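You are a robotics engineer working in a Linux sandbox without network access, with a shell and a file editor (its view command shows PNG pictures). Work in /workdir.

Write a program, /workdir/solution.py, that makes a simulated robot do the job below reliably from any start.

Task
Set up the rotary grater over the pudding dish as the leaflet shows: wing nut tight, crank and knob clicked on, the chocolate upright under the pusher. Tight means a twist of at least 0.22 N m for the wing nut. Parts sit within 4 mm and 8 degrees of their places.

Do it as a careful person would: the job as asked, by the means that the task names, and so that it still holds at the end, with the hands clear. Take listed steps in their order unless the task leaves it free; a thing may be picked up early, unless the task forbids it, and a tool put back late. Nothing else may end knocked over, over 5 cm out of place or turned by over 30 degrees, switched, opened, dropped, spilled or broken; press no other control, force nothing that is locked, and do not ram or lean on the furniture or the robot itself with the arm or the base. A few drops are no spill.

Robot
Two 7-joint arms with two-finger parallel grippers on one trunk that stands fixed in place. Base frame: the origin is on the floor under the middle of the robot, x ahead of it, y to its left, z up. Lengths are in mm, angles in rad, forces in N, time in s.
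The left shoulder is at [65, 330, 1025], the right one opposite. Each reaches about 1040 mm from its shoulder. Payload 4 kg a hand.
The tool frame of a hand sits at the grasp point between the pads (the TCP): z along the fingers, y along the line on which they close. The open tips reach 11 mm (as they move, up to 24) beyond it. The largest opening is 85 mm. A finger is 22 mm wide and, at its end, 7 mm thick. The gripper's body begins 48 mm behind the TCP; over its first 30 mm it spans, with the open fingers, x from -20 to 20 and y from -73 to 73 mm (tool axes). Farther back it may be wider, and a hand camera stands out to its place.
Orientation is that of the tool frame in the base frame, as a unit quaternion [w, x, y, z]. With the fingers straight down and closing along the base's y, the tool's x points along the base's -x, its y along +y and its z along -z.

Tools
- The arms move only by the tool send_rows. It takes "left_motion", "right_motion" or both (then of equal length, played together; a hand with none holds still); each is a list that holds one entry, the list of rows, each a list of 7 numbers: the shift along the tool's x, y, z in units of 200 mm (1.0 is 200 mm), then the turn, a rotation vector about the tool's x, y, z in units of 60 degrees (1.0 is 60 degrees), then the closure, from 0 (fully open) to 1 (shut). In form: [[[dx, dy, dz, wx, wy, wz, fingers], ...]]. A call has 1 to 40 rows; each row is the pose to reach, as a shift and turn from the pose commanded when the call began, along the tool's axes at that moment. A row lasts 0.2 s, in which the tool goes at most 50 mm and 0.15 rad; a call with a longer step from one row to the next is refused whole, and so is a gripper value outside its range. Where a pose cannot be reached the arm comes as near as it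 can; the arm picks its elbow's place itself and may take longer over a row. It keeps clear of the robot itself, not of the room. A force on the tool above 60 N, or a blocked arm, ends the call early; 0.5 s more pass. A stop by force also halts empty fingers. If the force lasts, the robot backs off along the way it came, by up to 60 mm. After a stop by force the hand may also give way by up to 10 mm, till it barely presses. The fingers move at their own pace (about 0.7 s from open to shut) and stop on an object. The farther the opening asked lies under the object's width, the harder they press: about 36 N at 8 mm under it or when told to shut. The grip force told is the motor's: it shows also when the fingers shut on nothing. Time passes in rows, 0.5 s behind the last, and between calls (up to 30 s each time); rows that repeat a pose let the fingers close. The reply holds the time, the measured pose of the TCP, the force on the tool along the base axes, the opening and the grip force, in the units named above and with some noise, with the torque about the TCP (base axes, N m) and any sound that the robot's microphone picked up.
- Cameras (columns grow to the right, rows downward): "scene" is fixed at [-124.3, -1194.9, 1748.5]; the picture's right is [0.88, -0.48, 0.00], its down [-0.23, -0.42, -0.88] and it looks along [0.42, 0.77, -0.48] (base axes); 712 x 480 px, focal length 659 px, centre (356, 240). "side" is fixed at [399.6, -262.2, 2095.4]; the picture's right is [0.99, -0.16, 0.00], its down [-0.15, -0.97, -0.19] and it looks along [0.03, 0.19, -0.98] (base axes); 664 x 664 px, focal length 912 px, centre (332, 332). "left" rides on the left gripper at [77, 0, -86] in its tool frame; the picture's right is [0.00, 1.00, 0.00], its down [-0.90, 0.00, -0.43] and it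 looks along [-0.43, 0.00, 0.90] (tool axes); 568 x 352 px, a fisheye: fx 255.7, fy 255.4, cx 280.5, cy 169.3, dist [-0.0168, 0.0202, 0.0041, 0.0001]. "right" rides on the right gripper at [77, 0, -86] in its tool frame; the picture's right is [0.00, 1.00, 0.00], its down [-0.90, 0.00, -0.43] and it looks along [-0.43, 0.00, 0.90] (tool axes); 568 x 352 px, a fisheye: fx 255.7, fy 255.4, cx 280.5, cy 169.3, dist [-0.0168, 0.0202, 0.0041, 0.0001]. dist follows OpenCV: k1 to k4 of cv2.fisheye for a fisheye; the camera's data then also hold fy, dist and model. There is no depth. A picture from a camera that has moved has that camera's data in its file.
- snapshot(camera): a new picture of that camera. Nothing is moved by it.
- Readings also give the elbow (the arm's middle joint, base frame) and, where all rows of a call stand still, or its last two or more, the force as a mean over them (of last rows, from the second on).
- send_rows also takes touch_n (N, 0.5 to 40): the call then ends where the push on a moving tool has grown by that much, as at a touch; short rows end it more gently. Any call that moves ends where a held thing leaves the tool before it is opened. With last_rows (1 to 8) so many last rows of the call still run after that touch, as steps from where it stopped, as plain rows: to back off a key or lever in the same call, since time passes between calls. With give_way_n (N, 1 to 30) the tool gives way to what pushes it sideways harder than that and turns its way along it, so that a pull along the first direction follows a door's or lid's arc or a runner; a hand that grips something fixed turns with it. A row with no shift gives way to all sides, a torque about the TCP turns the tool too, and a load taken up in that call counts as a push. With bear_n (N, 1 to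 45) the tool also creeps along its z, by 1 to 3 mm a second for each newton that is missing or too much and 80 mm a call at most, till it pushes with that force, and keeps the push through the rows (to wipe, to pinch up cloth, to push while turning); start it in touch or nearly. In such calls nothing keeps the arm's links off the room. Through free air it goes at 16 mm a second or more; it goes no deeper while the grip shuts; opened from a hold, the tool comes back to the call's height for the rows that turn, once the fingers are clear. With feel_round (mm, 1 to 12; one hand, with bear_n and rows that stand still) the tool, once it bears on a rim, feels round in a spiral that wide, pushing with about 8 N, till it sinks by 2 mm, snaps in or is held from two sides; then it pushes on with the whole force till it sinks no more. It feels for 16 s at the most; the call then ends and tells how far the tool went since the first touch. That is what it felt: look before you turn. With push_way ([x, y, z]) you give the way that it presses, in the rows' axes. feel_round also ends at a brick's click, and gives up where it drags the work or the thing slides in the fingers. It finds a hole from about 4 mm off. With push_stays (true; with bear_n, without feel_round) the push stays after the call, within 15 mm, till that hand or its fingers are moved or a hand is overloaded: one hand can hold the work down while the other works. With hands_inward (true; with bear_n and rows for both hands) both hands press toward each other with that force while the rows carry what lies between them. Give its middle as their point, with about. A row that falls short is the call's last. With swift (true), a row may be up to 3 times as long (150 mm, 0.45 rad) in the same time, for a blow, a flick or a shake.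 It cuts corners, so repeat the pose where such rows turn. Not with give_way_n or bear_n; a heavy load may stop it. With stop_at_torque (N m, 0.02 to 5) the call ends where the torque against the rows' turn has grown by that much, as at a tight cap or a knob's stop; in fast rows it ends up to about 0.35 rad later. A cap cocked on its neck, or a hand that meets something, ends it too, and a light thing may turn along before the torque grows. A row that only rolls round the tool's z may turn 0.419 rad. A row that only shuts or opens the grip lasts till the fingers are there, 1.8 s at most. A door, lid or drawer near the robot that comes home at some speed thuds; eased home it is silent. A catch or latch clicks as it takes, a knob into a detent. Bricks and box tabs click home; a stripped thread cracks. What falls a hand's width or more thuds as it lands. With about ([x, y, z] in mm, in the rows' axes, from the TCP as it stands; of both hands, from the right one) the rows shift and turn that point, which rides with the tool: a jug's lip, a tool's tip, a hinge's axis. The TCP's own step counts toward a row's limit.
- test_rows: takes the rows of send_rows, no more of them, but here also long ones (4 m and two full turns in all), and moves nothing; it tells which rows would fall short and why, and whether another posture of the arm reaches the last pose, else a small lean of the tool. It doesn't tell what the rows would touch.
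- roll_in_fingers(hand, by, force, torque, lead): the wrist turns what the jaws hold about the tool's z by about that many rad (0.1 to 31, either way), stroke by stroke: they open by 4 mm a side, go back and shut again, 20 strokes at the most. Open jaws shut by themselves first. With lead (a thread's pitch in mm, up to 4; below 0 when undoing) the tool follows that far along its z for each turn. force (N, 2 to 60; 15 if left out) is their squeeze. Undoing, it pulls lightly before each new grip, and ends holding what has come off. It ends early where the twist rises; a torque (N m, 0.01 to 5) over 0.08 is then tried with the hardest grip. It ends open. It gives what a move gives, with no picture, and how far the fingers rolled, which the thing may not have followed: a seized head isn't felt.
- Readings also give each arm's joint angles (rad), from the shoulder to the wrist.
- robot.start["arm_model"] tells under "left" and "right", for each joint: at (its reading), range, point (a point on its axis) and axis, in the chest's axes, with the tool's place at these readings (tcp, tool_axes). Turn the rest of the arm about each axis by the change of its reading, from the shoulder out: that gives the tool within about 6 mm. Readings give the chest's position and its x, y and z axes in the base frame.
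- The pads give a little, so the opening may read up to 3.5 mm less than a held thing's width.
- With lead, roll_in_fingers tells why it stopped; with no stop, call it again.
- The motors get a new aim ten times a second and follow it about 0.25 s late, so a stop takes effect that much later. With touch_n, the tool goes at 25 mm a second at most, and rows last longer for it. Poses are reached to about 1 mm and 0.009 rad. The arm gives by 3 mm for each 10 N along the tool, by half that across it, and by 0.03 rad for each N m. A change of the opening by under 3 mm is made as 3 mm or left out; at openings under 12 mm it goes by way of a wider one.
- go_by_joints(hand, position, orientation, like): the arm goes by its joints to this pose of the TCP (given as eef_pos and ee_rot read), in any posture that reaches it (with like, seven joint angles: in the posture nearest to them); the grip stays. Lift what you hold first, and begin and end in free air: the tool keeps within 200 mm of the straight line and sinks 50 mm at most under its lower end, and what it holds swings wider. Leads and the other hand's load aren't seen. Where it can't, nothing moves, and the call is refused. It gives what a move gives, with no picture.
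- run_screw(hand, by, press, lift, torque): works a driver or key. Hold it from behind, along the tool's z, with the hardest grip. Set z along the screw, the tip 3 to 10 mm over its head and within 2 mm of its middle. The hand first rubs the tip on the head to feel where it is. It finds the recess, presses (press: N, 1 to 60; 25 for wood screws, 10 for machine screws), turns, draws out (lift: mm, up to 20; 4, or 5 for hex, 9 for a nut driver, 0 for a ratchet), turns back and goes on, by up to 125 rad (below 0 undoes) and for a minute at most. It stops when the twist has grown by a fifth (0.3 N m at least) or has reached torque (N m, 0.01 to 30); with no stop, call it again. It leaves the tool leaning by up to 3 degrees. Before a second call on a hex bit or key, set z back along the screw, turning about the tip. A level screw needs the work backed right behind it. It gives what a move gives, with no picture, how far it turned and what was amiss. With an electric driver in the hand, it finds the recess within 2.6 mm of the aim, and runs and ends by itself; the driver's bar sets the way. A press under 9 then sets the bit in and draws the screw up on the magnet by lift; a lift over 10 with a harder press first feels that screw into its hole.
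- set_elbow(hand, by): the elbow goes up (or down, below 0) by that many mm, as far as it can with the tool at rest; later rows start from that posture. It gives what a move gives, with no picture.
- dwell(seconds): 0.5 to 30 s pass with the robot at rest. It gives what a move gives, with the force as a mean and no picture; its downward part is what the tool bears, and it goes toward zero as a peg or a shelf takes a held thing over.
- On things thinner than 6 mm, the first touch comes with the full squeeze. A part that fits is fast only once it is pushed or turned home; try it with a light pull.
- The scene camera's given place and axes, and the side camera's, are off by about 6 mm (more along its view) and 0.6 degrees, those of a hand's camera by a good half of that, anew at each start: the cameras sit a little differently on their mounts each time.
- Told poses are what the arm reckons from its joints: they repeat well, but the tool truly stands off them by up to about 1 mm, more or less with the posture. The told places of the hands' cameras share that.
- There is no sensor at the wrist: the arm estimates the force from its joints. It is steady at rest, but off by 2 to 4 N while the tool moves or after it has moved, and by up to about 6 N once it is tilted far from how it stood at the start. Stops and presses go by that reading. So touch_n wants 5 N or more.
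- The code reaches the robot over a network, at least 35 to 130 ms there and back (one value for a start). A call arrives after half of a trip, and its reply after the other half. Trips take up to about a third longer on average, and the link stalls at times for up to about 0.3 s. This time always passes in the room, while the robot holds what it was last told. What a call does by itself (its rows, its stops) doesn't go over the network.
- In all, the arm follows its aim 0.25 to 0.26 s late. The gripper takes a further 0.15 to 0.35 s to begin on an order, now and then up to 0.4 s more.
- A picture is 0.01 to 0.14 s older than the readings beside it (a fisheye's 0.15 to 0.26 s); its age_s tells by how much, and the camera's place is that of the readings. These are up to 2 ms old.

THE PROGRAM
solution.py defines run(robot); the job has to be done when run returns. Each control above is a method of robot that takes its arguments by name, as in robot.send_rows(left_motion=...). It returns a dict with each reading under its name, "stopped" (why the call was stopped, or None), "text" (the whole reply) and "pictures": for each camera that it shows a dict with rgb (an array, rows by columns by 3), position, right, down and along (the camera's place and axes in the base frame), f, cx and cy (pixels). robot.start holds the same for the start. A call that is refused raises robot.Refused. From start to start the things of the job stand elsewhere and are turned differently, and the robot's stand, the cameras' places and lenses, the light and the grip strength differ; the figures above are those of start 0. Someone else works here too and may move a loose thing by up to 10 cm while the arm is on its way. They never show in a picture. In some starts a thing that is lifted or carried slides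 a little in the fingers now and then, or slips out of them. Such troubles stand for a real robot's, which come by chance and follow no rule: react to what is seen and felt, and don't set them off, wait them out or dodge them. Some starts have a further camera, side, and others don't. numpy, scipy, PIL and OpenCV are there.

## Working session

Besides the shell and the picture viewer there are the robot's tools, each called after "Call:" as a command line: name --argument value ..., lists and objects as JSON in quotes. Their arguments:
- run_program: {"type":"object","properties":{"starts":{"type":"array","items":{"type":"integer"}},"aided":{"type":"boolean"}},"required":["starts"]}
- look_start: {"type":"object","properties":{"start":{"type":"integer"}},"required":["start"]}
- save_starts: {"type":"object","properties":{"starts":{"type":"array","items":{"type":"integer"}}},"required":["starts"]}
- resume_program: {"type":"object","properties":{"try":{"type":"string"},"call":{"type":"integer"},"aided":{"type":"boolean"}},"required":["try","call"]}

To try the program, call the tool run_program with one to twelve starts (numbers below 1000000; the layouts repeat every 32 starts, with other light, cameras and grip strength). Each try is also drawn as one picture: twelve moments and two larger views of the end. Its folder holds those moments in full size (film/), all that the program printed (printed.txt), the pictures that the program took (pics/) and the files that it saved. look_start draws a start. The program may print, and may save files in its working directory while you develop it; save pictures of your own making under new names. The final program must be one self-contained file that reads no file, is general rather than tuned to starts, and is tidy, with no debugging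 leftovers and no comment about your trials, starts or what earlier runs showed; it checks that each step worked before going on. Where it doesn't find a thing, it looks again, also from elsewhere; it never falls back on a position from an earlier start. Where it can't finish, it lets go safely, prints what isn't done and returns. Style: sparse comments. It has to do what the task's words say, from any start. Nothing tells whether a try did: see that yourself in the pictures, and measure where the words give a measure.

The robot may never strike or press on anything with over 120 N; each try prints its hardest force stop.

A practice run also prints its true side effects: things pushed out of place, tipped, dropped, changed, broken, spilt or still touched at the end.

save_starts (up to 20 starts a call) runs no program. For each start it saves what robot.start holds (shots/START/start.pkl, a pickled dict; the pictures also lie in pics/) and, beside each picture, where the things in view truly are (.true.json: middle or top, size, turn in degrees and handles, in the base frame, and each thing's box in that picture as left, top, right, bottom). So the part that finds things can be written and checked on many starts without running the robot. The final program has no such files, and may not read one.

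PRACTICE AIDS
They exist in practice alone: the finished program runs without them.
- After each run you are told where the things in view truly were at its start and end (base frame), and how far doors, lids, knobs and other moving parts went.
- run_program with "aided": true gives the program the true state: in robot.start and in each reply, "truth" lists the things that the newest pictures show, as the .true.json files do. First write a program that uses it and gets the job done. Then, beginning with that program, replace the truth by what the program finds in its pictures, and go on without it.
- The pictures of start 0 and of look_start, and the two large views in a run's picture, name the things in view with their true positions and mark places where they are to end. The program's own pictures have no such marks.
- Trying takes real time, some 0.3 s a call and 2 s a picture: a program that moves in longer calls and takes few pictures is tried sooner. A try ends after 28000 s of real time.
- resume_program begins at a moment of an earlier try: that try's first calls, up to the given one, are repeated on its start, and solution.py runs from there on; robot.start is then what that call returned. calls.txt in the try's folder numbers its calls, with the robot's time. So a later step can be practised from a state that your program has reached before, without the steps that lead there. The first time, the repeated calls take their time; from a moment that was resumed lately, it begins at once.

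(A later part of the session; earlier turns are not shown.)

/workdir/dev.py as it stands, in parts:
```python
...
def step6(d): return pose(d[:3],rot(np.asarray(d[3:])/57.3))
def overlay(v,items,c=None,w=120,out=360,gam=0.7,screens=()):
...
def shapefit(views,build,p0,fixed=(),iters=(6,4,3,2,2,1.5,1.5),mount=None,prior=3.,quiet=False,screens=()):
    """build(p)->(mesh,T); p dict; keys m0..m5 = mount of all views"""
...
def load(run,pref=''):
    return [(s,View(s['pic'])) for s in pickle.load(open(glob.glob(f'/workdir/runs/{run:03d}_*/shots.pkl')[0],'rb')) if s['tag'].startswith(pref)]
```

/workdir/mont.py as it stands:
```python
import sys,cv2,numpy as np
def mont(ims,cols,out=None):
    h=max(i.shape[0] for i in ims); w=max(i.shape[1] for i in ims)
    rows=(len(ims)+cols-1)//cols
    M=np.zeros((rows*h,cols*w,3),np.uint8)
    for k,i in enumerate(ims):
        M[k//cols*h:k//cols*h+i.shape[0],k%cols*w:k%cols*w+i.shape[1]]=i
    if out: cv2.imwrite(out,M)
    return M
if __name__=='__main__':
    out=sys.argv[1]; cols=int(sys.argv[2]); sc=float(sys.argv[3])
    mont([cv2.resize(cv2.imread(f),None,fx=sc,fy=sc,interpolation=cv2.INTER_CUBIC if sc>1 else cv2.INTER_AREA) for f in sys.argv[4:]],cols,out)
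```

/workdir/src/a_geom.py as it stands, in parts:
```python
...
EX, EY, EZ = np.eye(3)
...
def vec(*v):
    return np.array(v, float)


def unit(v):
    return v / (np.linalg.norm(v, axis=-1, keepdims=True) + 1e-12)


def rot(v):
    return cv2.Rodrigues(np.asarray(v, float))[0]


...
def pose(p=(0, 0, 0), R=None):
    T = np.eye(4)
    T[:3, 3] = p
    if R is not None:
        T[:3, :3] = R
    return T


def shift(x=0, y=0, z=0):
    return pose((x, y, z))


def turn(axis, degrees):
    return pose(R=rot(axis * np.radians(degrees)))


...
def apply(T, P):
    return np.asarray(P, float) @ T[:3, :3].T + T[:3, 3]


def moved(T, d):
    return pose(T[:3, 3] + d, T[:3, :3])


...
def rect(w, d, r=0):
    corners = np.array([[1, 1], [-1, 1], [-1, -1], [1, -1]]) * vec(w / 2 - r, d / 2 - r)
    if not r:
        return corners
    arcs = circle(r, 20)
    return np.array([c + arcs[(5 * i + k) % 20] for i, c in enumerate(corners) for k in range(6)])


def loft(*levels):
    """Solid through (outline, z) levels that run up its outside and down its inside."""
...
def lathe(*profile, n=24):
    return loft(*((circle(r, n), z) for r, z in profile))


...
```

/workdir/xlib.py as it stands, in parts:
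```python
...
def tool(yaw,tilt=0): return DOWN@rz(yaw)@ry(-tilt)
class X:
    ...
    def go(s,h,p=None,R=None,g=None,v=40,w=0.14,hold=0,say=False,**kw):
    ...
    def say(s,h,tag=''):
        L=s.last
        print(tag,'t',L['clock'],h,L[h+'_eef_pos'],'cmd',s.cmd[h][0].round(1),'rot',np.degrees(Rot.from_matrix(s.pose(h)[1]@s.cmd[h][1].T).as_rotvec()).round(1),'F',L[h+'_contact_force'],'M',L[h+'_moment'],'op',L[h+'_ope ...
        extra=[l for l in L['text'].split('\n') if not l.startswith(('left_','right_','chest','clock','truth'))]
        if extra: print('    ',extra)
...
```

View /workdir/v/a.png

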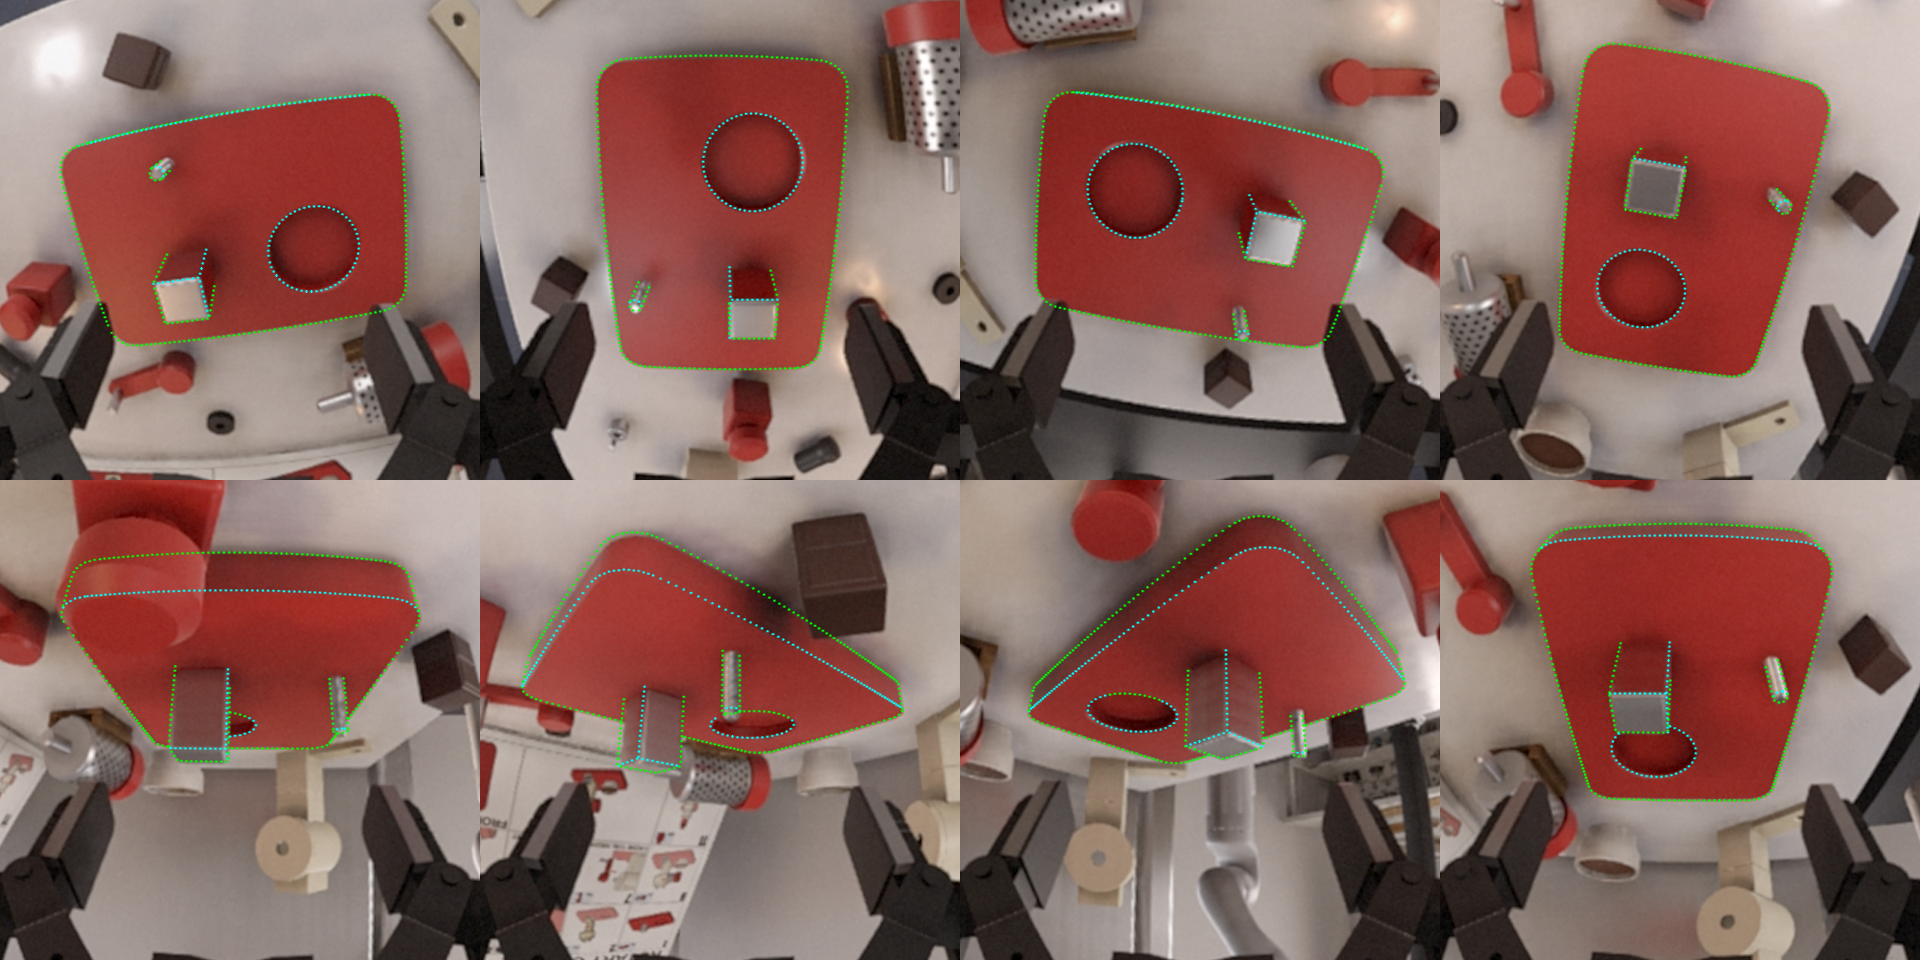

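```bash
cd /workdir; cat > m2.py <<'E'
from dev import *
import types
MO=step6([1.52,-1.6,-0.31,-0.04,0.1,-0.77])
ALL=[(s,v) for r in(5,6) for s,v in load(r)]
for s,v in ALL: v.mount=MO
def W(p): return shift(p.x,p.y,p.z)@turn(EZ,p.yaw)
ims=[]
def do(name,b,p,w,fixed=(),show=(1,4,5,6),also=()):
    V=[v for s,v in ALL if s['tag'].startswith((name,)+also)]
    build=lambda p:b(types.SimpleNamespace(**p))
    print(name,end=' '); p=shapefit(V,build,p,fixed=fixed,iters=(6,5,4,3,3,2,2,1.5,1.5),prior=2)
    ims.extend([overlay(V[min(i,len(V)-1)],[build(p)],w=w,out=300) for i in show])
do('hopper',lambda p:(loft((rect(p.L,p.W),0),(rect(p.L,p.W),p.H),(rect(p.l,p.w),p.H),(rect(p.l,p.w),p.H-26)),W(p)),dict(x=489,y=-254,z=900,yaw=-102,L=47,W=42,H=40,l=33,w=28),130)
do('chunk',lambda p:(box(p.L,p.W,0,p.H),W(p)),dict(x=403,y=-68,z=900,yaw=-31,L=23,W=23,H=30),80)
do('washer',lambda p:(lathe((p.r,0),(p.R,0),(p.R,p.H),(p.r,p.H),(p.r,0)),W(p)),dict(x=652,y=-74,z=900,yaw=0,R=11,r=3.5,H=8),60,fixed=('yaw',))
do('pusher',lambda p:(box(p.L,p.W,0,p.H)+lathe((p.r,p.H-1),(p.r,p.h1),(p.R,p.h1),(p.R,p.h2),(p.R2,p.h3)),W(p)),dict(x=517,y=-161,z=900,yaw=-103,L=32,W=27,H=36,r=7,h1=43,R=12,h2=53,R2=10,h3=56),130)
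do('crank',lambda p:(lathe((p.R,0),(p.R,p.H-1.5),(p.R-1.5,p.H))+box(p.L,p.W,p.z0,p.z1,p.rc).at(shift(p.L/2))+lathe((p.r,p.z1-1),(p.r,p.h),n=12).at(shift(p.px)),W(p)),dict(x=592.7,y=-91.6,z=900,yaw=-72,R=12.5,H=18,L=60,W=15,z0=0,z1=7,rc=6,r=4,h=30,px=52),150,fixed=('z0',))
do('knob',lambda p:(lathe((p.r,10),(p.r,0),(p.R,0),(p.R,p.h1),(p.R2,p.h2),(p.R2,p.h3),(p.R3,p.H)),W(p)@turn(EY,p.t)@shift(z=-18)),dict(x=579,y=-226,z=912,yaw=43,t=86,r=4.5,R=10.5,h1=24,R2=12.5,h2=30,h3=33,R3=10.5,H=36),80)
def nut(p):
    o=np.array([[p.a,p.z0],[p.b-2,p.z1],[p.b,p.z1+2],[p.b,p.z2-2],[p.b-2,p.z2],[p.c+2,p.z2],[p.c,p.z2-2],[p.a,p.H]])
    wing=loft((o,-p.t),(o,p.t)).at(turn(EX,90))
    return lathe((p.r,0),(p.R,0),(p.R,p.H),(p.r,p.H),(p.r,0),n=16)+wing+wing.at(turn(EZ,180)),W(p)
do('nut',nut,dict(x=419,y=-202,z=900,yaw=-116,r=3,R=8,H=11,a=7.5,z0=4,b=17,z1=6,z2=19,c=9,t=1.7),70,fixed=('z',))
do('drum',lambda p:(lathe((p.ri,p.c),(p.ri,0),(p.R,0),(p.R,p.c),(p.r,p.c),(p.r,p.L-1.5),(p.r-1.5,p.L),(p.s,p.L),(p.s,p.E)),W(p)@turn(EY,90)@shift(z=-48)),dict(x=612,y=45,z=929,yaw=-87,ri=21,R=26.5,c=18,r=23,L=74,s=4.5,E=96),190,show=(1,2,3,4))
do('dish',lambda p:(lathe((p.r,0),(p.r,p.h1),(p.R,p.h2),(p.R,p.H),(p.ri,p.H),(p.ri,p.hp)),W(p)),dict(x=564,y=151,z=900,yaw=0,r=24,h1=10,R=29,h2=22,H=37,ri=27,hp=31),130,fixed=('yaw',),show=(0,1,2,2))
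def hou(p):
    barrel=lathe((p.ri,p.x1-5),(p.ri,p.x0),(p.R,p.x0),(p.R,p.x1),(p.rh,p.x1),(p.rh,p.x1-5)).at(shift(z=p.za)@turn(EY,90))
    neck=loft((rect(p.nl,p.nw),p.za+20),(rect(p.nl,p.nw),p.H),(rect(p.nl-2*p.nt,p.nw-2*p.nt),p.H),(rect(p.nl-2*p.nt,p.nw-2*p.nt),p.za+24)).at(shift(p.nx))
    tab=box(p.tw,p.tl,p.t0,p.t1).at(shift(y=-p.tl/2))+rim(p.hr,p.t1,12).at(shift(y=-p.hy))
    return box(p.cw,p.cw,0,p.za-25)+barrel+neck+tab,W(p)
do('housing',hou,dict(x=443,y=141,z=900,yaw=-53,ri=24,x0=-27,x1=30,R=29,rh=6,za=88,nl=38,nw=33,H=130,nt=2.5,nx=0,tw=26,tl=70,t0=0,t1=6,hr=4,hy=58.5,cw=30),220,show=(0,1,2,2),fixed=('z',))
mont(ims,8,'v/a.png')
E
time python3 m2.py
```

```text
hopper n 2241 med 0.32 {'x': 488.04, 'y': -253.68, 'z': 899.84, 'yaw': -101.73, 'L': 47.29, 'W': 42.3, 'H': 40.2, 'l': 33.53, 'w': 28.54}
chunk n 723 med 0.49 {'x': 402.51, 'y': -68.16, 'z': 899.76, 'yaw': -31.05, 'L': 22.26, 'W': 21.96, 'H': 29.71}
washer n 507 med 0.39 {'x': 651.96, 'y': -74.26, 'z': 899.74, 'yaw': 0.0, 'R': 10.85, 'r': 3.44, 'H': 7.36}
pusher n 1765 med 0.63 {'x': 517.1, 'y': -161.23, 'z': 899.95, 'yaw': -102.75, 'L': 30.88, 'W': 26.51, 'H': 35.99, 'r': 7.1, 'h1': 42.71, 'R': 12.59, 'h2': 52.89, 'R2': 9.13, 'h3': 55.93}
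crank n 1688 med 0.61 {'x': 591.95, 'y': -91.98, 'z': 900.57, 'yaw': -71.96, 'R': 12.55, 'H': 18.4, 'L': 60.0, 'W': 15.26, 'z0': 0.0, 'z1': 6.82, 'rc': 5.92, 'r': 4.12, 'h': 29.54, 'px': 52.01}
knob n 806 med 0.64 {'x': 578.76, 'y': -226.09, 'z': 911.45, 'yaw': 43.19, 't': 85.92, 'r': 4.62, 'R': 10.3, 'h1': 23.95, 'R2': 12.16, 'h2': 29.98, 'h3': 32.83, 'R3': 10.02, 'H': 34.71}
nut n 756 med 0.51 {'x': 418.29, 'y': -202.38, 'z': 900.0, 'yaw': -115.72, 'r': 3.14, 'R': 7.97, 'H': 11.27, 'a': 7.35, 'z0': 3.97, 'b': 16.89, 'z1': 5.92, 'z2': 18.64, 'c': 8.96, 't': 1.67}
drum n 1877 med 1.03 {'x': 612.72, 'y': 45.05, 'z': 929.2, 'yaw': -86.13, 'ri': 21.0, 'R': 25.91, 'c': 17.74, 'r': 22.71, 'L': 73.52, 's': 3.85, 'E': 96.02}
dish n 662 med 0.4 {'x': 563.33, 'y': 151.17, 'z': 899.58, 'yaw': 0.0, 'r': 23.88, 'h1': 10.01, 'R': 28.48, 'h2': 21.98, 'H': 37.36, 'ri': 27.86, 'hp': 30.26}
housing n 1193 med 0.63 {'x': 443.69, 'y': 141.13, 'z': 900.0, 'yaw': -53.25, 'ri': 24.0, 'x0': -27.11, 'x1': 30.5, 'R': 28.99, 'rh': 5.93, 'za': 88.55, 'nl': 37.95, 'nw': 33.26, 'H': 130.29, 'nt': 2.5, 'nx': -0.08, 'tw': 25.98, 'tl': 70.0, 't0': -0.14, 't1': 6.27, 'hr': 3.72, 'hy': 58.46, 'cw': 30.6}
real	0m3.532s
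user	0m2.962s
sys	0m0.624s
```

View /workdir/v/a.png

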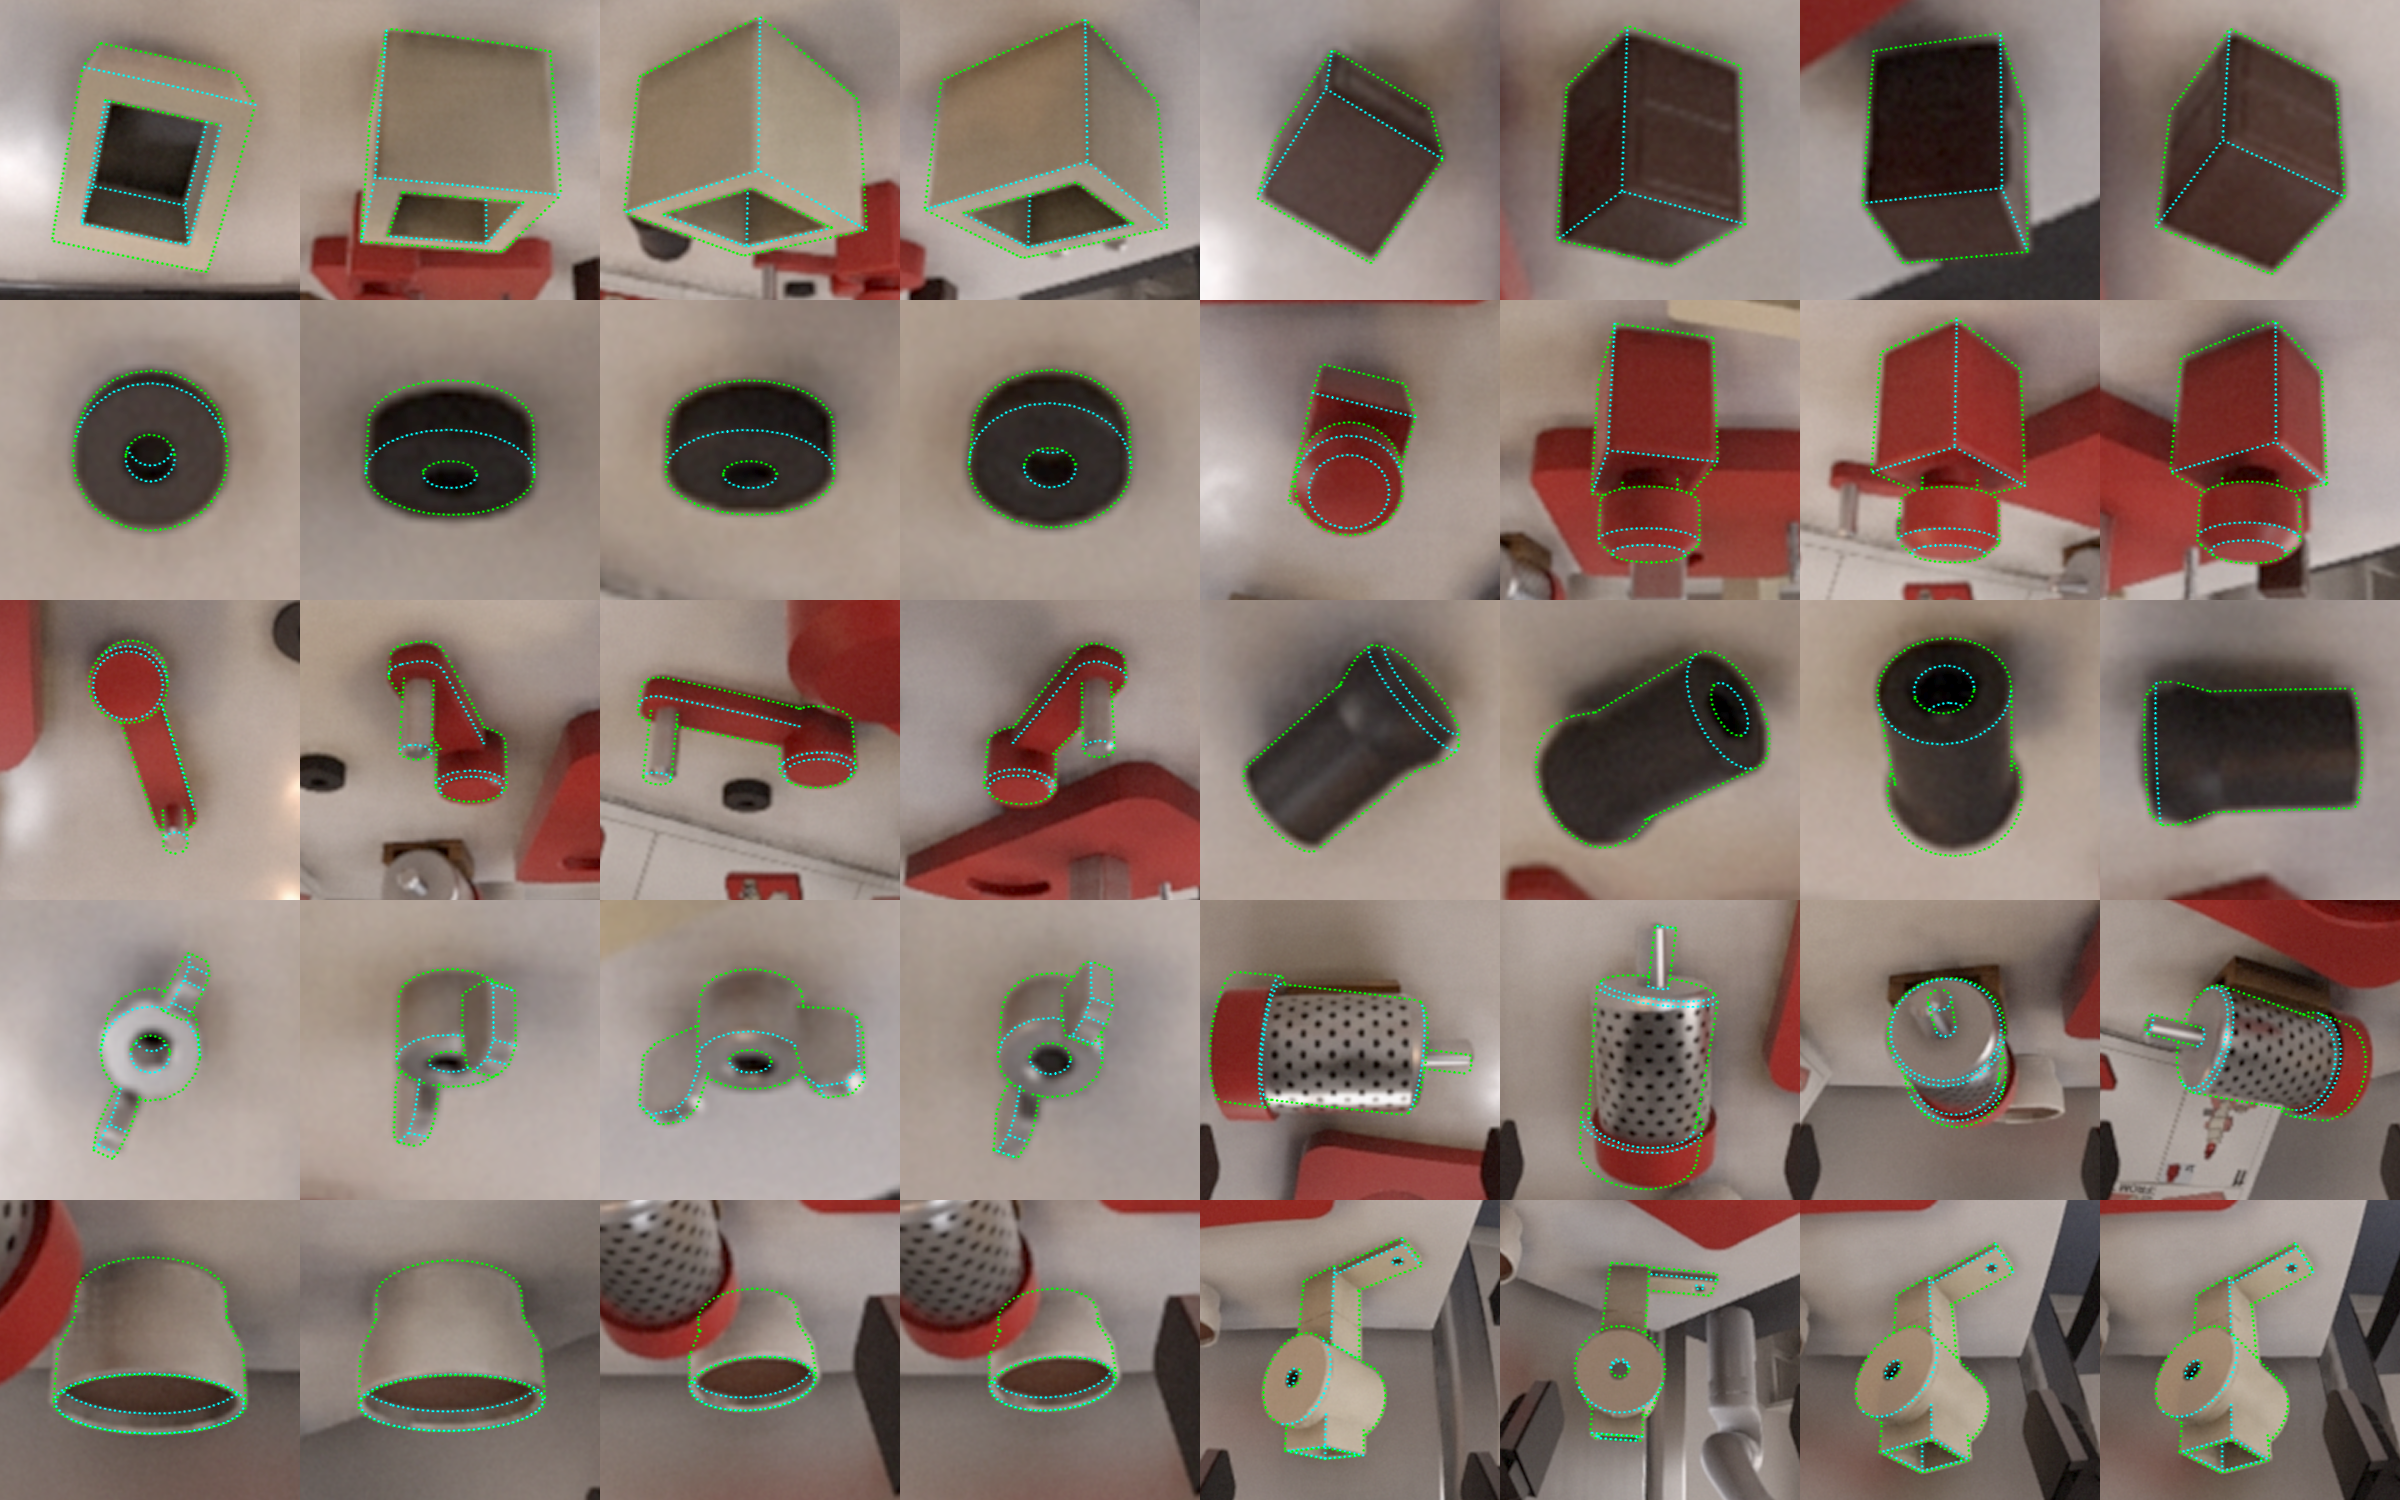

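```bash
cd /workdir
python3 - <<'E'
from dev import *
for s in (0,6):
  d=pickle.load(open(f'shots/{s}/start.pkl','rb'))
  for h in('left','right'):
    m=d['arm_model'][h]; P=np.array(m['point']); Ax=unit(np.array(m['axis'])); q=np.array(m['at'])
    T=np.eye(4); P0=[];A0=[]
    for i in range(7):
        p=apply(T,P[i]); a=T[:3,:3]@Ax[i]; P0.append(p);A0.append(a)
        R=rot(-a*q[i]); T=pose(p-R@p,R)@T
    print(h); print(np.c_[P0,A0]); print(T@pose(m['tcp'],np.array(m['tool_axes']).T))
for s in (6,13,28,29):
  d=pickle.load(open(f'shots/{s}/start.pkl','rb')); print(s,[d[k] for k in ('left_eef_pos','left_ee_rot','left_joint angles','left_elbow','right_joint angles','right_ee_rot')])
E
```

```text
left
[[  60.    330.   -128.4     0.      0.     -1.  ]
 [  60.02  335.41   -0.     -0.      1.      0.  ]
 [  60.    341.75  210.34    0.     -0.      1.  ]
 [  60.03  335.31  420.76   -0.      1.      0.  ]
 [  60.07  328.92  629.15    0.     -0.      1.  ]
 [  60.05  328.78  735.05    0.      1.      0.  ]
 [  60.    328.58  902.45    0.     -0.      1.  ]]
[[  -1.      0.      0.     59.95]
 [  -0.     -1.     -0.    328.55]
 [   0.     -0.      1.   1044.55]
 [   0.      0.      0.      1.  ]]
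right
[[  60.   -330.   -128.4     0.      0.      1.  ]
 [  59.99 -335.34   -0.     -0.      1.      0.  ]
 [  59.98 -341.72  210.38    0.     -0.     -1.  ]
 [  60.03 -335.38  420.73   -0.      1.      0.  ]
 [  60.01 -329.02  629.13    0.      0.     -1.  ]
 [  59.99 -328.85  735.04    0.      1.      0.  ]
 [  59.99 -328.62  902.54   -0.      0.     -1.  ]]
[[  -1.     -0.      0.     60.06]
 [   0.     -1.     -0.   -328.63]
 [   0.     -0.      1.   1044.54]
 [   0.      0.      0.      1.  ]]
left
[[  60.    330.   -128.4     0.      0.     -1.  ]
 [  59.97  335.38    0.     -0.      1.      0.  ]
 [  60.03  341.75  210.42    0.      0.      1.  ]
 [  60.03  335.42  420.75    0.      1.     -0.  ]
 [  60.05  328.95  629.16    0.      0.      1.  ]
 [  60.07  328.88  735.1    -0.      1.     -0.  ]
 [  60.1   328.64  902.5     0.     -0.      1.  ]]
[[  -1.      0.      0.     60.1 ]
 [  -0.     -1.     -0.    328.59]
 [   0.     -0.      1.   1044.6 ]
 [   0.      0.      0.      1.  ]]
right
[[  60.   -330.   -128.4     0.      0.      1.  ]
 [  59.96 -335.38    0.      0.      1.      0.  ]
 [  59.97 -341.71  210.36    0.      0.     -1.  ]
 [  59.95 -335.34  420.74   -0.      1.      0.  ]
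 [  59.95 -329.02  629.25    0.      0.     -1.  ]
 [  59.92 -328.85  735.09    0.      1.      0.  ]
 [  59.93 -328.7   902.49    0.      0.     -1.  ]]
[[  -1.     -0.     -0.     59.99]
 [   0.     -1.     -0.   -328.73]
 [  -0.     -0.      1.   1044.59]
 [   0.      0.      0.      1.  ]]
6 [[288.2, 595.6, 1208.4], [0.0, 0.001, 1.0, 0.0], [-0.728, 0.103, 0.162, 1.229, -0.017, 1.812, -2.255], [90.0, 363.9, 1443.0], [0.621, 0.192, -0.058, 1.215, 0.012, 1.737, 2.464], [0.0, 0.0, 1.0, 0.0]]
13 [[211.8, 646.1, 1173.8], [0.001, 0.0, 1.0, 0.0], [-0.864, 0.087, 0.3, 1.36, -0.028, 1.696, -1.983], [80.9, 362.9, 1444.1], [0.002, 0.283, -0.602, 1.337, 0.157, 1.569, 2.555], [0.0, 0.001, 1.0, 0.001]]
28 [[207.7, 647.5, 1183.0], [0.0, 0.0, 1.0, 0.0], [-0.763, 0.089, 0.429, 1.333, -0.038, 1.726, -1.957], [85.1, 362.0, 1443.9], [0.04, 0.314, -0.613, 1.299, 0.178, 1.581, 2.515], [0.0, 0.0, 1.0, 0.0]]
29 [[168.7, 328.2, 983.4], [0.001, 1.0, 0.001, 0.021], [0.0, -0.499, 0.0, 2.4, -0.002, 1.201, 0.0], [-141.8, 334.9, 1394.1], [1.456, -0.14, 0.85, 1.311, 0.112, 1.92, 2.571], [0.0, 0.0, 1.0, 0.0]]
```

```bash
cd /workdir; cat > src/e_kin.py <<'E'


# ---------------------------------------------------------------- kinematics

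def spin(axis, angles):
    return Rotation.from_rotvec(np.outer(angles, axis)).as_matrix()


def euler_zyz(R, sign):
    return np.c_[np.arctan2(sign * R[:, 1, 2], sign * R[:, 0, 2]), sign * np.arccos(np.clip(R[:, 2, 2], -1, 1)),
                 np.arctan2(sign * R[:, 2, 1], -sign * R[:, 2, 0])]


class Chain:
    """An arm's joints, reckoned from its upright zero posture."""

    def __init__(self, model, chest):
        T, points, axes = np.eye(4), [], []
        for p, a, q in zip(model["point"], model["axis"], model["at"]):
            points.append(apply(T, p))
            axes.append(T[:3, :3] @ unit(vec(*a)))
            R = rot(-axes[-1] * q)
            T = pose(points[-1] - R @ points[-1], R) @ T
        self.points, self.axes = np.array(points) + chest, np.round(axes)
        self.tool = moved(T @ pose(model["tcp"], np.transpose(model["tool_axes"])), chest)
        self.tool[:3, :3] = np.round(self.tool[:3, :3])
        self.signs = self.axes.sum(1)
        self.limits = np.array(model["range"])
        self.shoulder = vec(*self.points[0, :2], self.points[1, 2])
        self.upper, self.fore, self.hand = np.diff([*self.points[1::2, 2], self.tool[2, 3]])

    def forward(self, Q):
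        """Elbows, wrists and tool poses of the postures Q."""
        Q = np.atleast_2d(Q)
        R, t, joints = np.tile(np.eye(3), (len(Q), 1, 1)), np.zeros((len(Q), 3)), []
        for p, a, q in zip(self.points, self.axes, Q.T):
            joints.append(R @ p + t)
            R = R @ spin(a, q)
            t = joints[-1] - R @ p
        T = np.tile(np.eye(4), (len(Q), 1, 1))
        T[:, :3, :3], T[:, :3, 3] = R @ self.tool[:3, :3], R @ self.tool[:3, 3] + t
        return joints[3], joints[5], T

    def inverse(self, T, swivels, signs=((1, 1), (-1, 1), (1, -1), (-1, -1))):
        """Postures that reach T with the elbow swung by these angles from straight up."""
        wrist = T[:3, 3] - self.hand * T[:3, 2]
        swivel = np.radians(np.tile(swivels, len(signs)))[:, None]
        s2, s6 = np.repeat(signs, len(swivels), 0).T
        aim = np.tile(wrist, (len(swivel), 1))
        for _ in range(3):
            d = np.linalg.norm(aim - self.shoulder, axis=1, keepdims=True)
            n = (aim - self.shoulder) / d
            up = unit(EZ - n * n[:, 2:])
            c = np.clip((d * d + self.upper ** 2 - self.fore ** 2) / (2 * d * self.upper), -0.9999, 0.9999)
            u = c * n + np.sqrt(1 - c * c) * (np.cos(swivel) * up + np.sin(swivel) * np.cross(n, up))
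            f = unit(n * d - self.upper * u)
            y = unit(np.cross(u, f))
            last = np.stack([np.cross(y, f), y, f], 1) @ T[:3, :3] @ self.tool[:3, :3].T
            Q = np.c_[euler_zyz(np.stack([np.cross(y, u), y, u], 2), s2), np.arccos(np.clip((u * f).sum(1), -1, 1)),
                      euler_zyz(last, s6)] * self.signs
            miss = wrist - self.forward(Q)[1]
            aim = aim + miss
        return Q[np.linalg.norm(miss, axis=1) < 6]

    def slack(self, Q):
        """How far each posture stays from the joints' ends, rad."""
        return np.minimum(Q - self.limits[:, 0], self.limits[:, 1] - Q).min(-1)


def quaternion(T):
    x, y, z, w = Rotation.from_matrix(T[:3, :3]).as_quat()
    return [float(w), float(x), float(y), float(z)]


def read_pose(reply, side):
    w, x, y, z = reply[side + "_ee_rot"]
    return pose(reply[side + "_eef_pos"], Rotation.from_quat([x, y, z, w]).as_matrix())
E
cat > e1.py <<'E'
def run(robot):
    x=X(robot); h='left'
    C={s:Chain(robot.start['arm_model'][s],vec(0,0,1025)) for s in('left','right')}
    def gj(h,T,sw=None):
        like=None
        if sw is not None:
            Q=C[h].inverse(T,[sw],((1,1),)); like=[float(a) for a in Q[0]]; print('like',Q[0].round(2),C[h].forward(Q[0])[0].round())
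        t=x.last['clock']
        try:
            x.last=robot.go_by_joints(hand=h,position=[float(a) for a in T[:3,3]],orientation=quaternion(T),**({'like':like} if like else {}))
            x.cmd[h]=(T[:3,3].copy(),T[:3,:3].copy()); x.say(h,f"dt {x.last['clock']-t:.1f}"); print(x.last[h+'_joint angles'],x.last[h+'_elbow'])
        except robot.Refused as e: print('refused',e)
    gj('right',pose([400,-300,1150],tool(90)),0)
    gj(h,pose([520,200,1150],tool(180)),30)
    gj(h,pose([520,205,1150],tool(180)),30)
    gj(h,pose([520,205,1150],tool(180)),10)
    x.go(h,[520,205,1100],say=True); print(x.last[h+'_joint angles'],x.last[h+'_elbow'])
    x.go(h,[560,205,1100],say=True); print(x.last[h+'_joint angles'],x.last[h+'_elbow'])
    x.go(h,[560,205,1100],hold=10,say=True); print(x.last[h+'_joint angles'],x.last[h+'_elbow'])
    L=robot.test_rows(left_motion=[[[0,-1,0,0,0,0,0],[0,1,0,0,0,0,0],[1,0,0,0,0,0,0]]]); print(L)
    gj(h,pose([560,205,1100],tool(180)),60)
    gj(h,pose([560,100,1100],tool(20)),20)
    gj(h,pose([560,100,1100],tool(330)),20)
    gj(h,pose([560,450,1100],tool(330)),20)
E
cat src/a_geom.py src/e_kin.py xlib.py e1.py | sed 's/def rv(/def rv(/' > solution.py
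```

```text
(no output)
```

Call:
run_program --starts '[6]'

```text
start 6: the program ran to its end; ended at 27 s after 12 calls; force stops 0; side effects: fridge fridge door is still touched; picture: runs/007_start6/film.png
truly, at the start (base frame, mm): grater base middle [629.0, 56.0, 927.0], turned -87.0 degrees; grater housing middle [544.0, 227.0, 965.0], turned 20.0 degrees; thick washer middle [496.0, 124.0, 904.0], turned 143.0 degrees; pudding dish middle [719.0, 252.0, 918.0], turned -114.0 degrees; grater drum middle [768.0, 137.0, 929.0], turned -90.0 degrees; grater hopper middle [745.0, -9.0, 920.0], turned 6.0 degrees; chocolate chunk middle [509.0, -80.0, 915.0], turned -177.0 degrees; grater pusher middle [520.0, 55.0, 928.0], turned 53.0 degrees; wing nut middle [640.0, 237.0, 909.0], turned -25.0 degrees; grater crank middle [671.0, -143.0, 915.0], turned 88.0 degrees; crank knob middle [560.0, -75.0, 912.0], turned 90.0 degrees; fridge door middle [411.0, 631.0, 1262.0], turned to 0.0 degrees (shut 0.0, open 112.0); oven mode dial middle [435.0, -329.0, 808.0], turned to 0.0 degrees (shut 0.0, open 270.0)
truly, at the end (base frame, mm): grater base middle [629.0, 56.0, 927.0], turned -87.0 degrees; grater housing middle [544.0, 227.0, 965.0], turned 20.0 degrees; thick washer middle [496.0, 124.0, 904.0], turned 143.0 degrees; pudding dish middle [719.0, 252.0, 918.0], turned -114.0 degrees; grater drum middle [768.0, 137.0, 929.0], turned -90.0 degrees; grater hopper middle [745.0, -9.0, 920.0], turned 6.0 degrees; chocolate chunk middle [509.0, -80.0, 915.0], turned -177.0 degrees; grater pusher middle [520.0, 55.0, 928.0], turned 53.0 degrees; wing nut middle [640.0, 237.0, 909.0], turned -25.0 degrees; grater crank middle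 [671.0, -143.0, 915.0], turned 88.0 degrees; crank knob middle [560.0, -75.0, 912.0], turned 90.0 degrees; fridge door middle [411.0, 631.0, 1262.0], turned to -0.0 degrees (shut 0.0, open 112.0); front left knob middle [543.0, -424.0, 921.0], turned to 0.0 degrees (shut 0.0, open 160.0); back left knob middle [543.0, -477.0, 921.0], turned to 0.0 degrees (shut 0.0, open 160.0); oven mode dial middle [435.0, -329.0, 808.0], turned to 0.0 degrees (shut 0.0, open 270.0); small burner cap middle [669.0, -352.0, 931.0], turned -90.0 degrees
truly, parts that move: fridge door turns from 0 (shut) to 112 (open) degrees: 0 at the start, 0 to 0 on the way, -0 at the end; oven mode dial turns from 0 (shut) to 270 (open) degrees: 0 at the start, 0 to 0 on the way, 0 at the end; front left knob turns from 0 (shut) to 160 (open) degrees: 0 at the start, 0 to 0 on the way, 0 at the end; back left knob turns from 0 (shut) to 160 (open) degrees: 0 at the start, 0 to 0 on the way, 0 at the end
122. 1326.]]
dt 2.3 t 17.6 left [305.9, 641.6, 1162.9] cmd [ 560.  205. 1100.] rot [  7.9  -5.6 109.9] F [-13.2, 2.8, 1.3] M [-0.21, -0.69, 0.24] op 83.5 0.0 stop stopped (left hand): the arm was blocked (hand on something outside); the commanded pose is now the measured one
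     ['the left wrist leant on something, up to 79 N', 'hardest press of base, trunk or arm so far: 73 N', 'stops so far: 4', 'stopped (left hand): the arm was blocked (hand on something outside); the commanded pose is now the measured one']
[-0.173, 0.166, 0.794, 1.356, 0.002, 1.585, -0.969] [133.1, 349.9, 1439.0]
like [ 0.64  0.62  0.5   0.86 -0.29  1.72 -3.06] [[ 261.  187. 1366.]]
dt 2.2 t 19.8 left [309.2, 631.0, 1164.5] cmd [ 560.  100. 1100.] rot [  7.6   5.2 -39.4] F [-7.9, 0.5, 1.8] M [-0.1, -0.25, -0.11] op 84.5 0.1 stop stopped (left hand): the arm was blocked (hand on something outside); the commanded pose is now the measured one
     ['the left wrist leant on something, up to 46 N', 'hardest press of base, trunk or arm so far: 73 N', 'stops so far: 5', 'stopped (left hand): the arm was blocked (hand on something outside); the commanded pose is now the measured one']
[-0.105, 0.138, 0.805, 1.381, 0.026, 1.573, -1.203] [121.1, 344.1, 1441.1]
like [ 0.64  0.62  0.5   0.86 -0.29  1.72  2.35] [[ 261.  187. 1366.]]
dt 2.7 t 22.5 left [303.6, 640.0, 1173.1] cmd [ 560.  100. 1100.] rot [   3.7   12.2 -104.2] F [-8.0, 1.7, 0.1] M [-0.15, -0.54, -0.27] op 84.5 0.1 stop stopped (left hand): the arm was blocked (hand on something outside); the commanded pose is now the measured one
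     ['the left wrist leant on something, up to 57 N', 'hardest press of base, trunk or arm so far: 73 N', 'stops so far: 6', 'stopped (left hand): the arm was blocked (hand on something outside); the commanded pose is now the measured one']
[-0.101, 0.148, 0.817, 1.349, 0.058, 1.59, -0.927] [125.9, 344.1, 1440.0]
like [ 0.06  0.52  0.58  1.04 -0.28  1.65  3.05] [[ 273.  324. 1388.]]
dt 4.5 t 27.0 left [312.2, 657.4, 1177.6] cmd [ 560.  450. 1100.] rot [   8.4   11.4 -152.6] F [-0.8, 1.2, -0.3] M [-0.08, -0.05, -0.05] op 85.2 0.0 stop stopped (left hand): the arm was blocked (hand on something outside); the commanded pose is now the measured one
     ['hardest press of base, trunk or arm so far: 73 N', 'stops so far: 7', 'stopped (left hand): the arm was blocked (hand on something outside); the commanded pose is now the measured one']
[-0.211, 0.126, 0.796, 1.351, -0.059, 1.525, 0.0] [115.0, 348.9, 1442.0]
```

```bash
cd /workdir; head -c 1500 runs/007_start6/printed.txt; grep -a -n "test\|row " runs/007_start6/printed.txt | cut -c1-900; ls runs/007_start6/film
```

```text
like [ 0.08  0.07  0.    1.46 -0.    1.62  1.49] [[  88. -333. 1445.]]
dt 3.8 t 3.8 right [399.7, -300.1, 1150.0] cmd [ 400. -300. 1150.] rot [ 0.  -0.3 -0.1] F [0.2, -0.5, 1.1] M [-0.16, 0.02, -0.11] op 85.2 0.0 stop None
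[0.145, 0.059, 0.066, 1.464, -0.003, 1.613, 1.491] [86.1, -332.0, 1445.0]
like [ 0.74  0.48  0.91  1.03 -0.38  1.78  0.02] [[ 212.  201. 1395.]]
dt 3.1 t 6.9 left [327.8, 587.9, 1200.8] cmd [ 520.  200. 1150.] rot [  0.3  -3.8 144.1] F [-9.0, 1.4, 4.2] M [-0.01, -0.58, 0.26] op 85.2 0.0 stop stopped (left hand): the arm was blocked (hand on something outside); the commanded pose is now the measured one
     ['the left wrist leant on something, up to 69 N', 'hardest press of base, trunk or arm so far: 57 N', 'stops so far: 1', 'stopped (left hand): the arm was blocked (hand on something outside); the commanded pose is now the measured one']
[-0.396, 0.122, 0.428, 1.243, -0.024, 1.747, -1.703] [108.0, 355.8, 1441.9]
like [ 0.74  0.48  0.91  1.03 -0.38  1.78  0.03] [[ 212.  202. 1396.]]
dt 2.1 t 9.0 left [317.7, 602.7, 1204.3] cmd [ 520.  205. 1150.] rot [  4.6  -7.4 133.2] F [-11.2, 2.6, 8.5] M [0.06, -0.87, 0.41] op 85.2 0.0 stop stopped (left hand): the arm was blocked (hand on something outside); the commanded pose is now the measured one
     ['the left wrist leant on something, up to 64 N', 'hardest press of base, trunk or arm so far: 57 N', 'stops so far: 2', 'stopped (left hand): the arm was blocked (hand on something outside); the commanded pose is no25:{'stopped': None, 'text': 'every row is in reach', 'every row is in reach': '', 'pictures': {}}
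00_0s.png
01_0s.png
02_7s.png
03_7s.png
04_13s.png
05_13s.png
06_18s.png
07_18s.png
08_27s.png
09_27s.png
10_27s.png
11_27s.png
```

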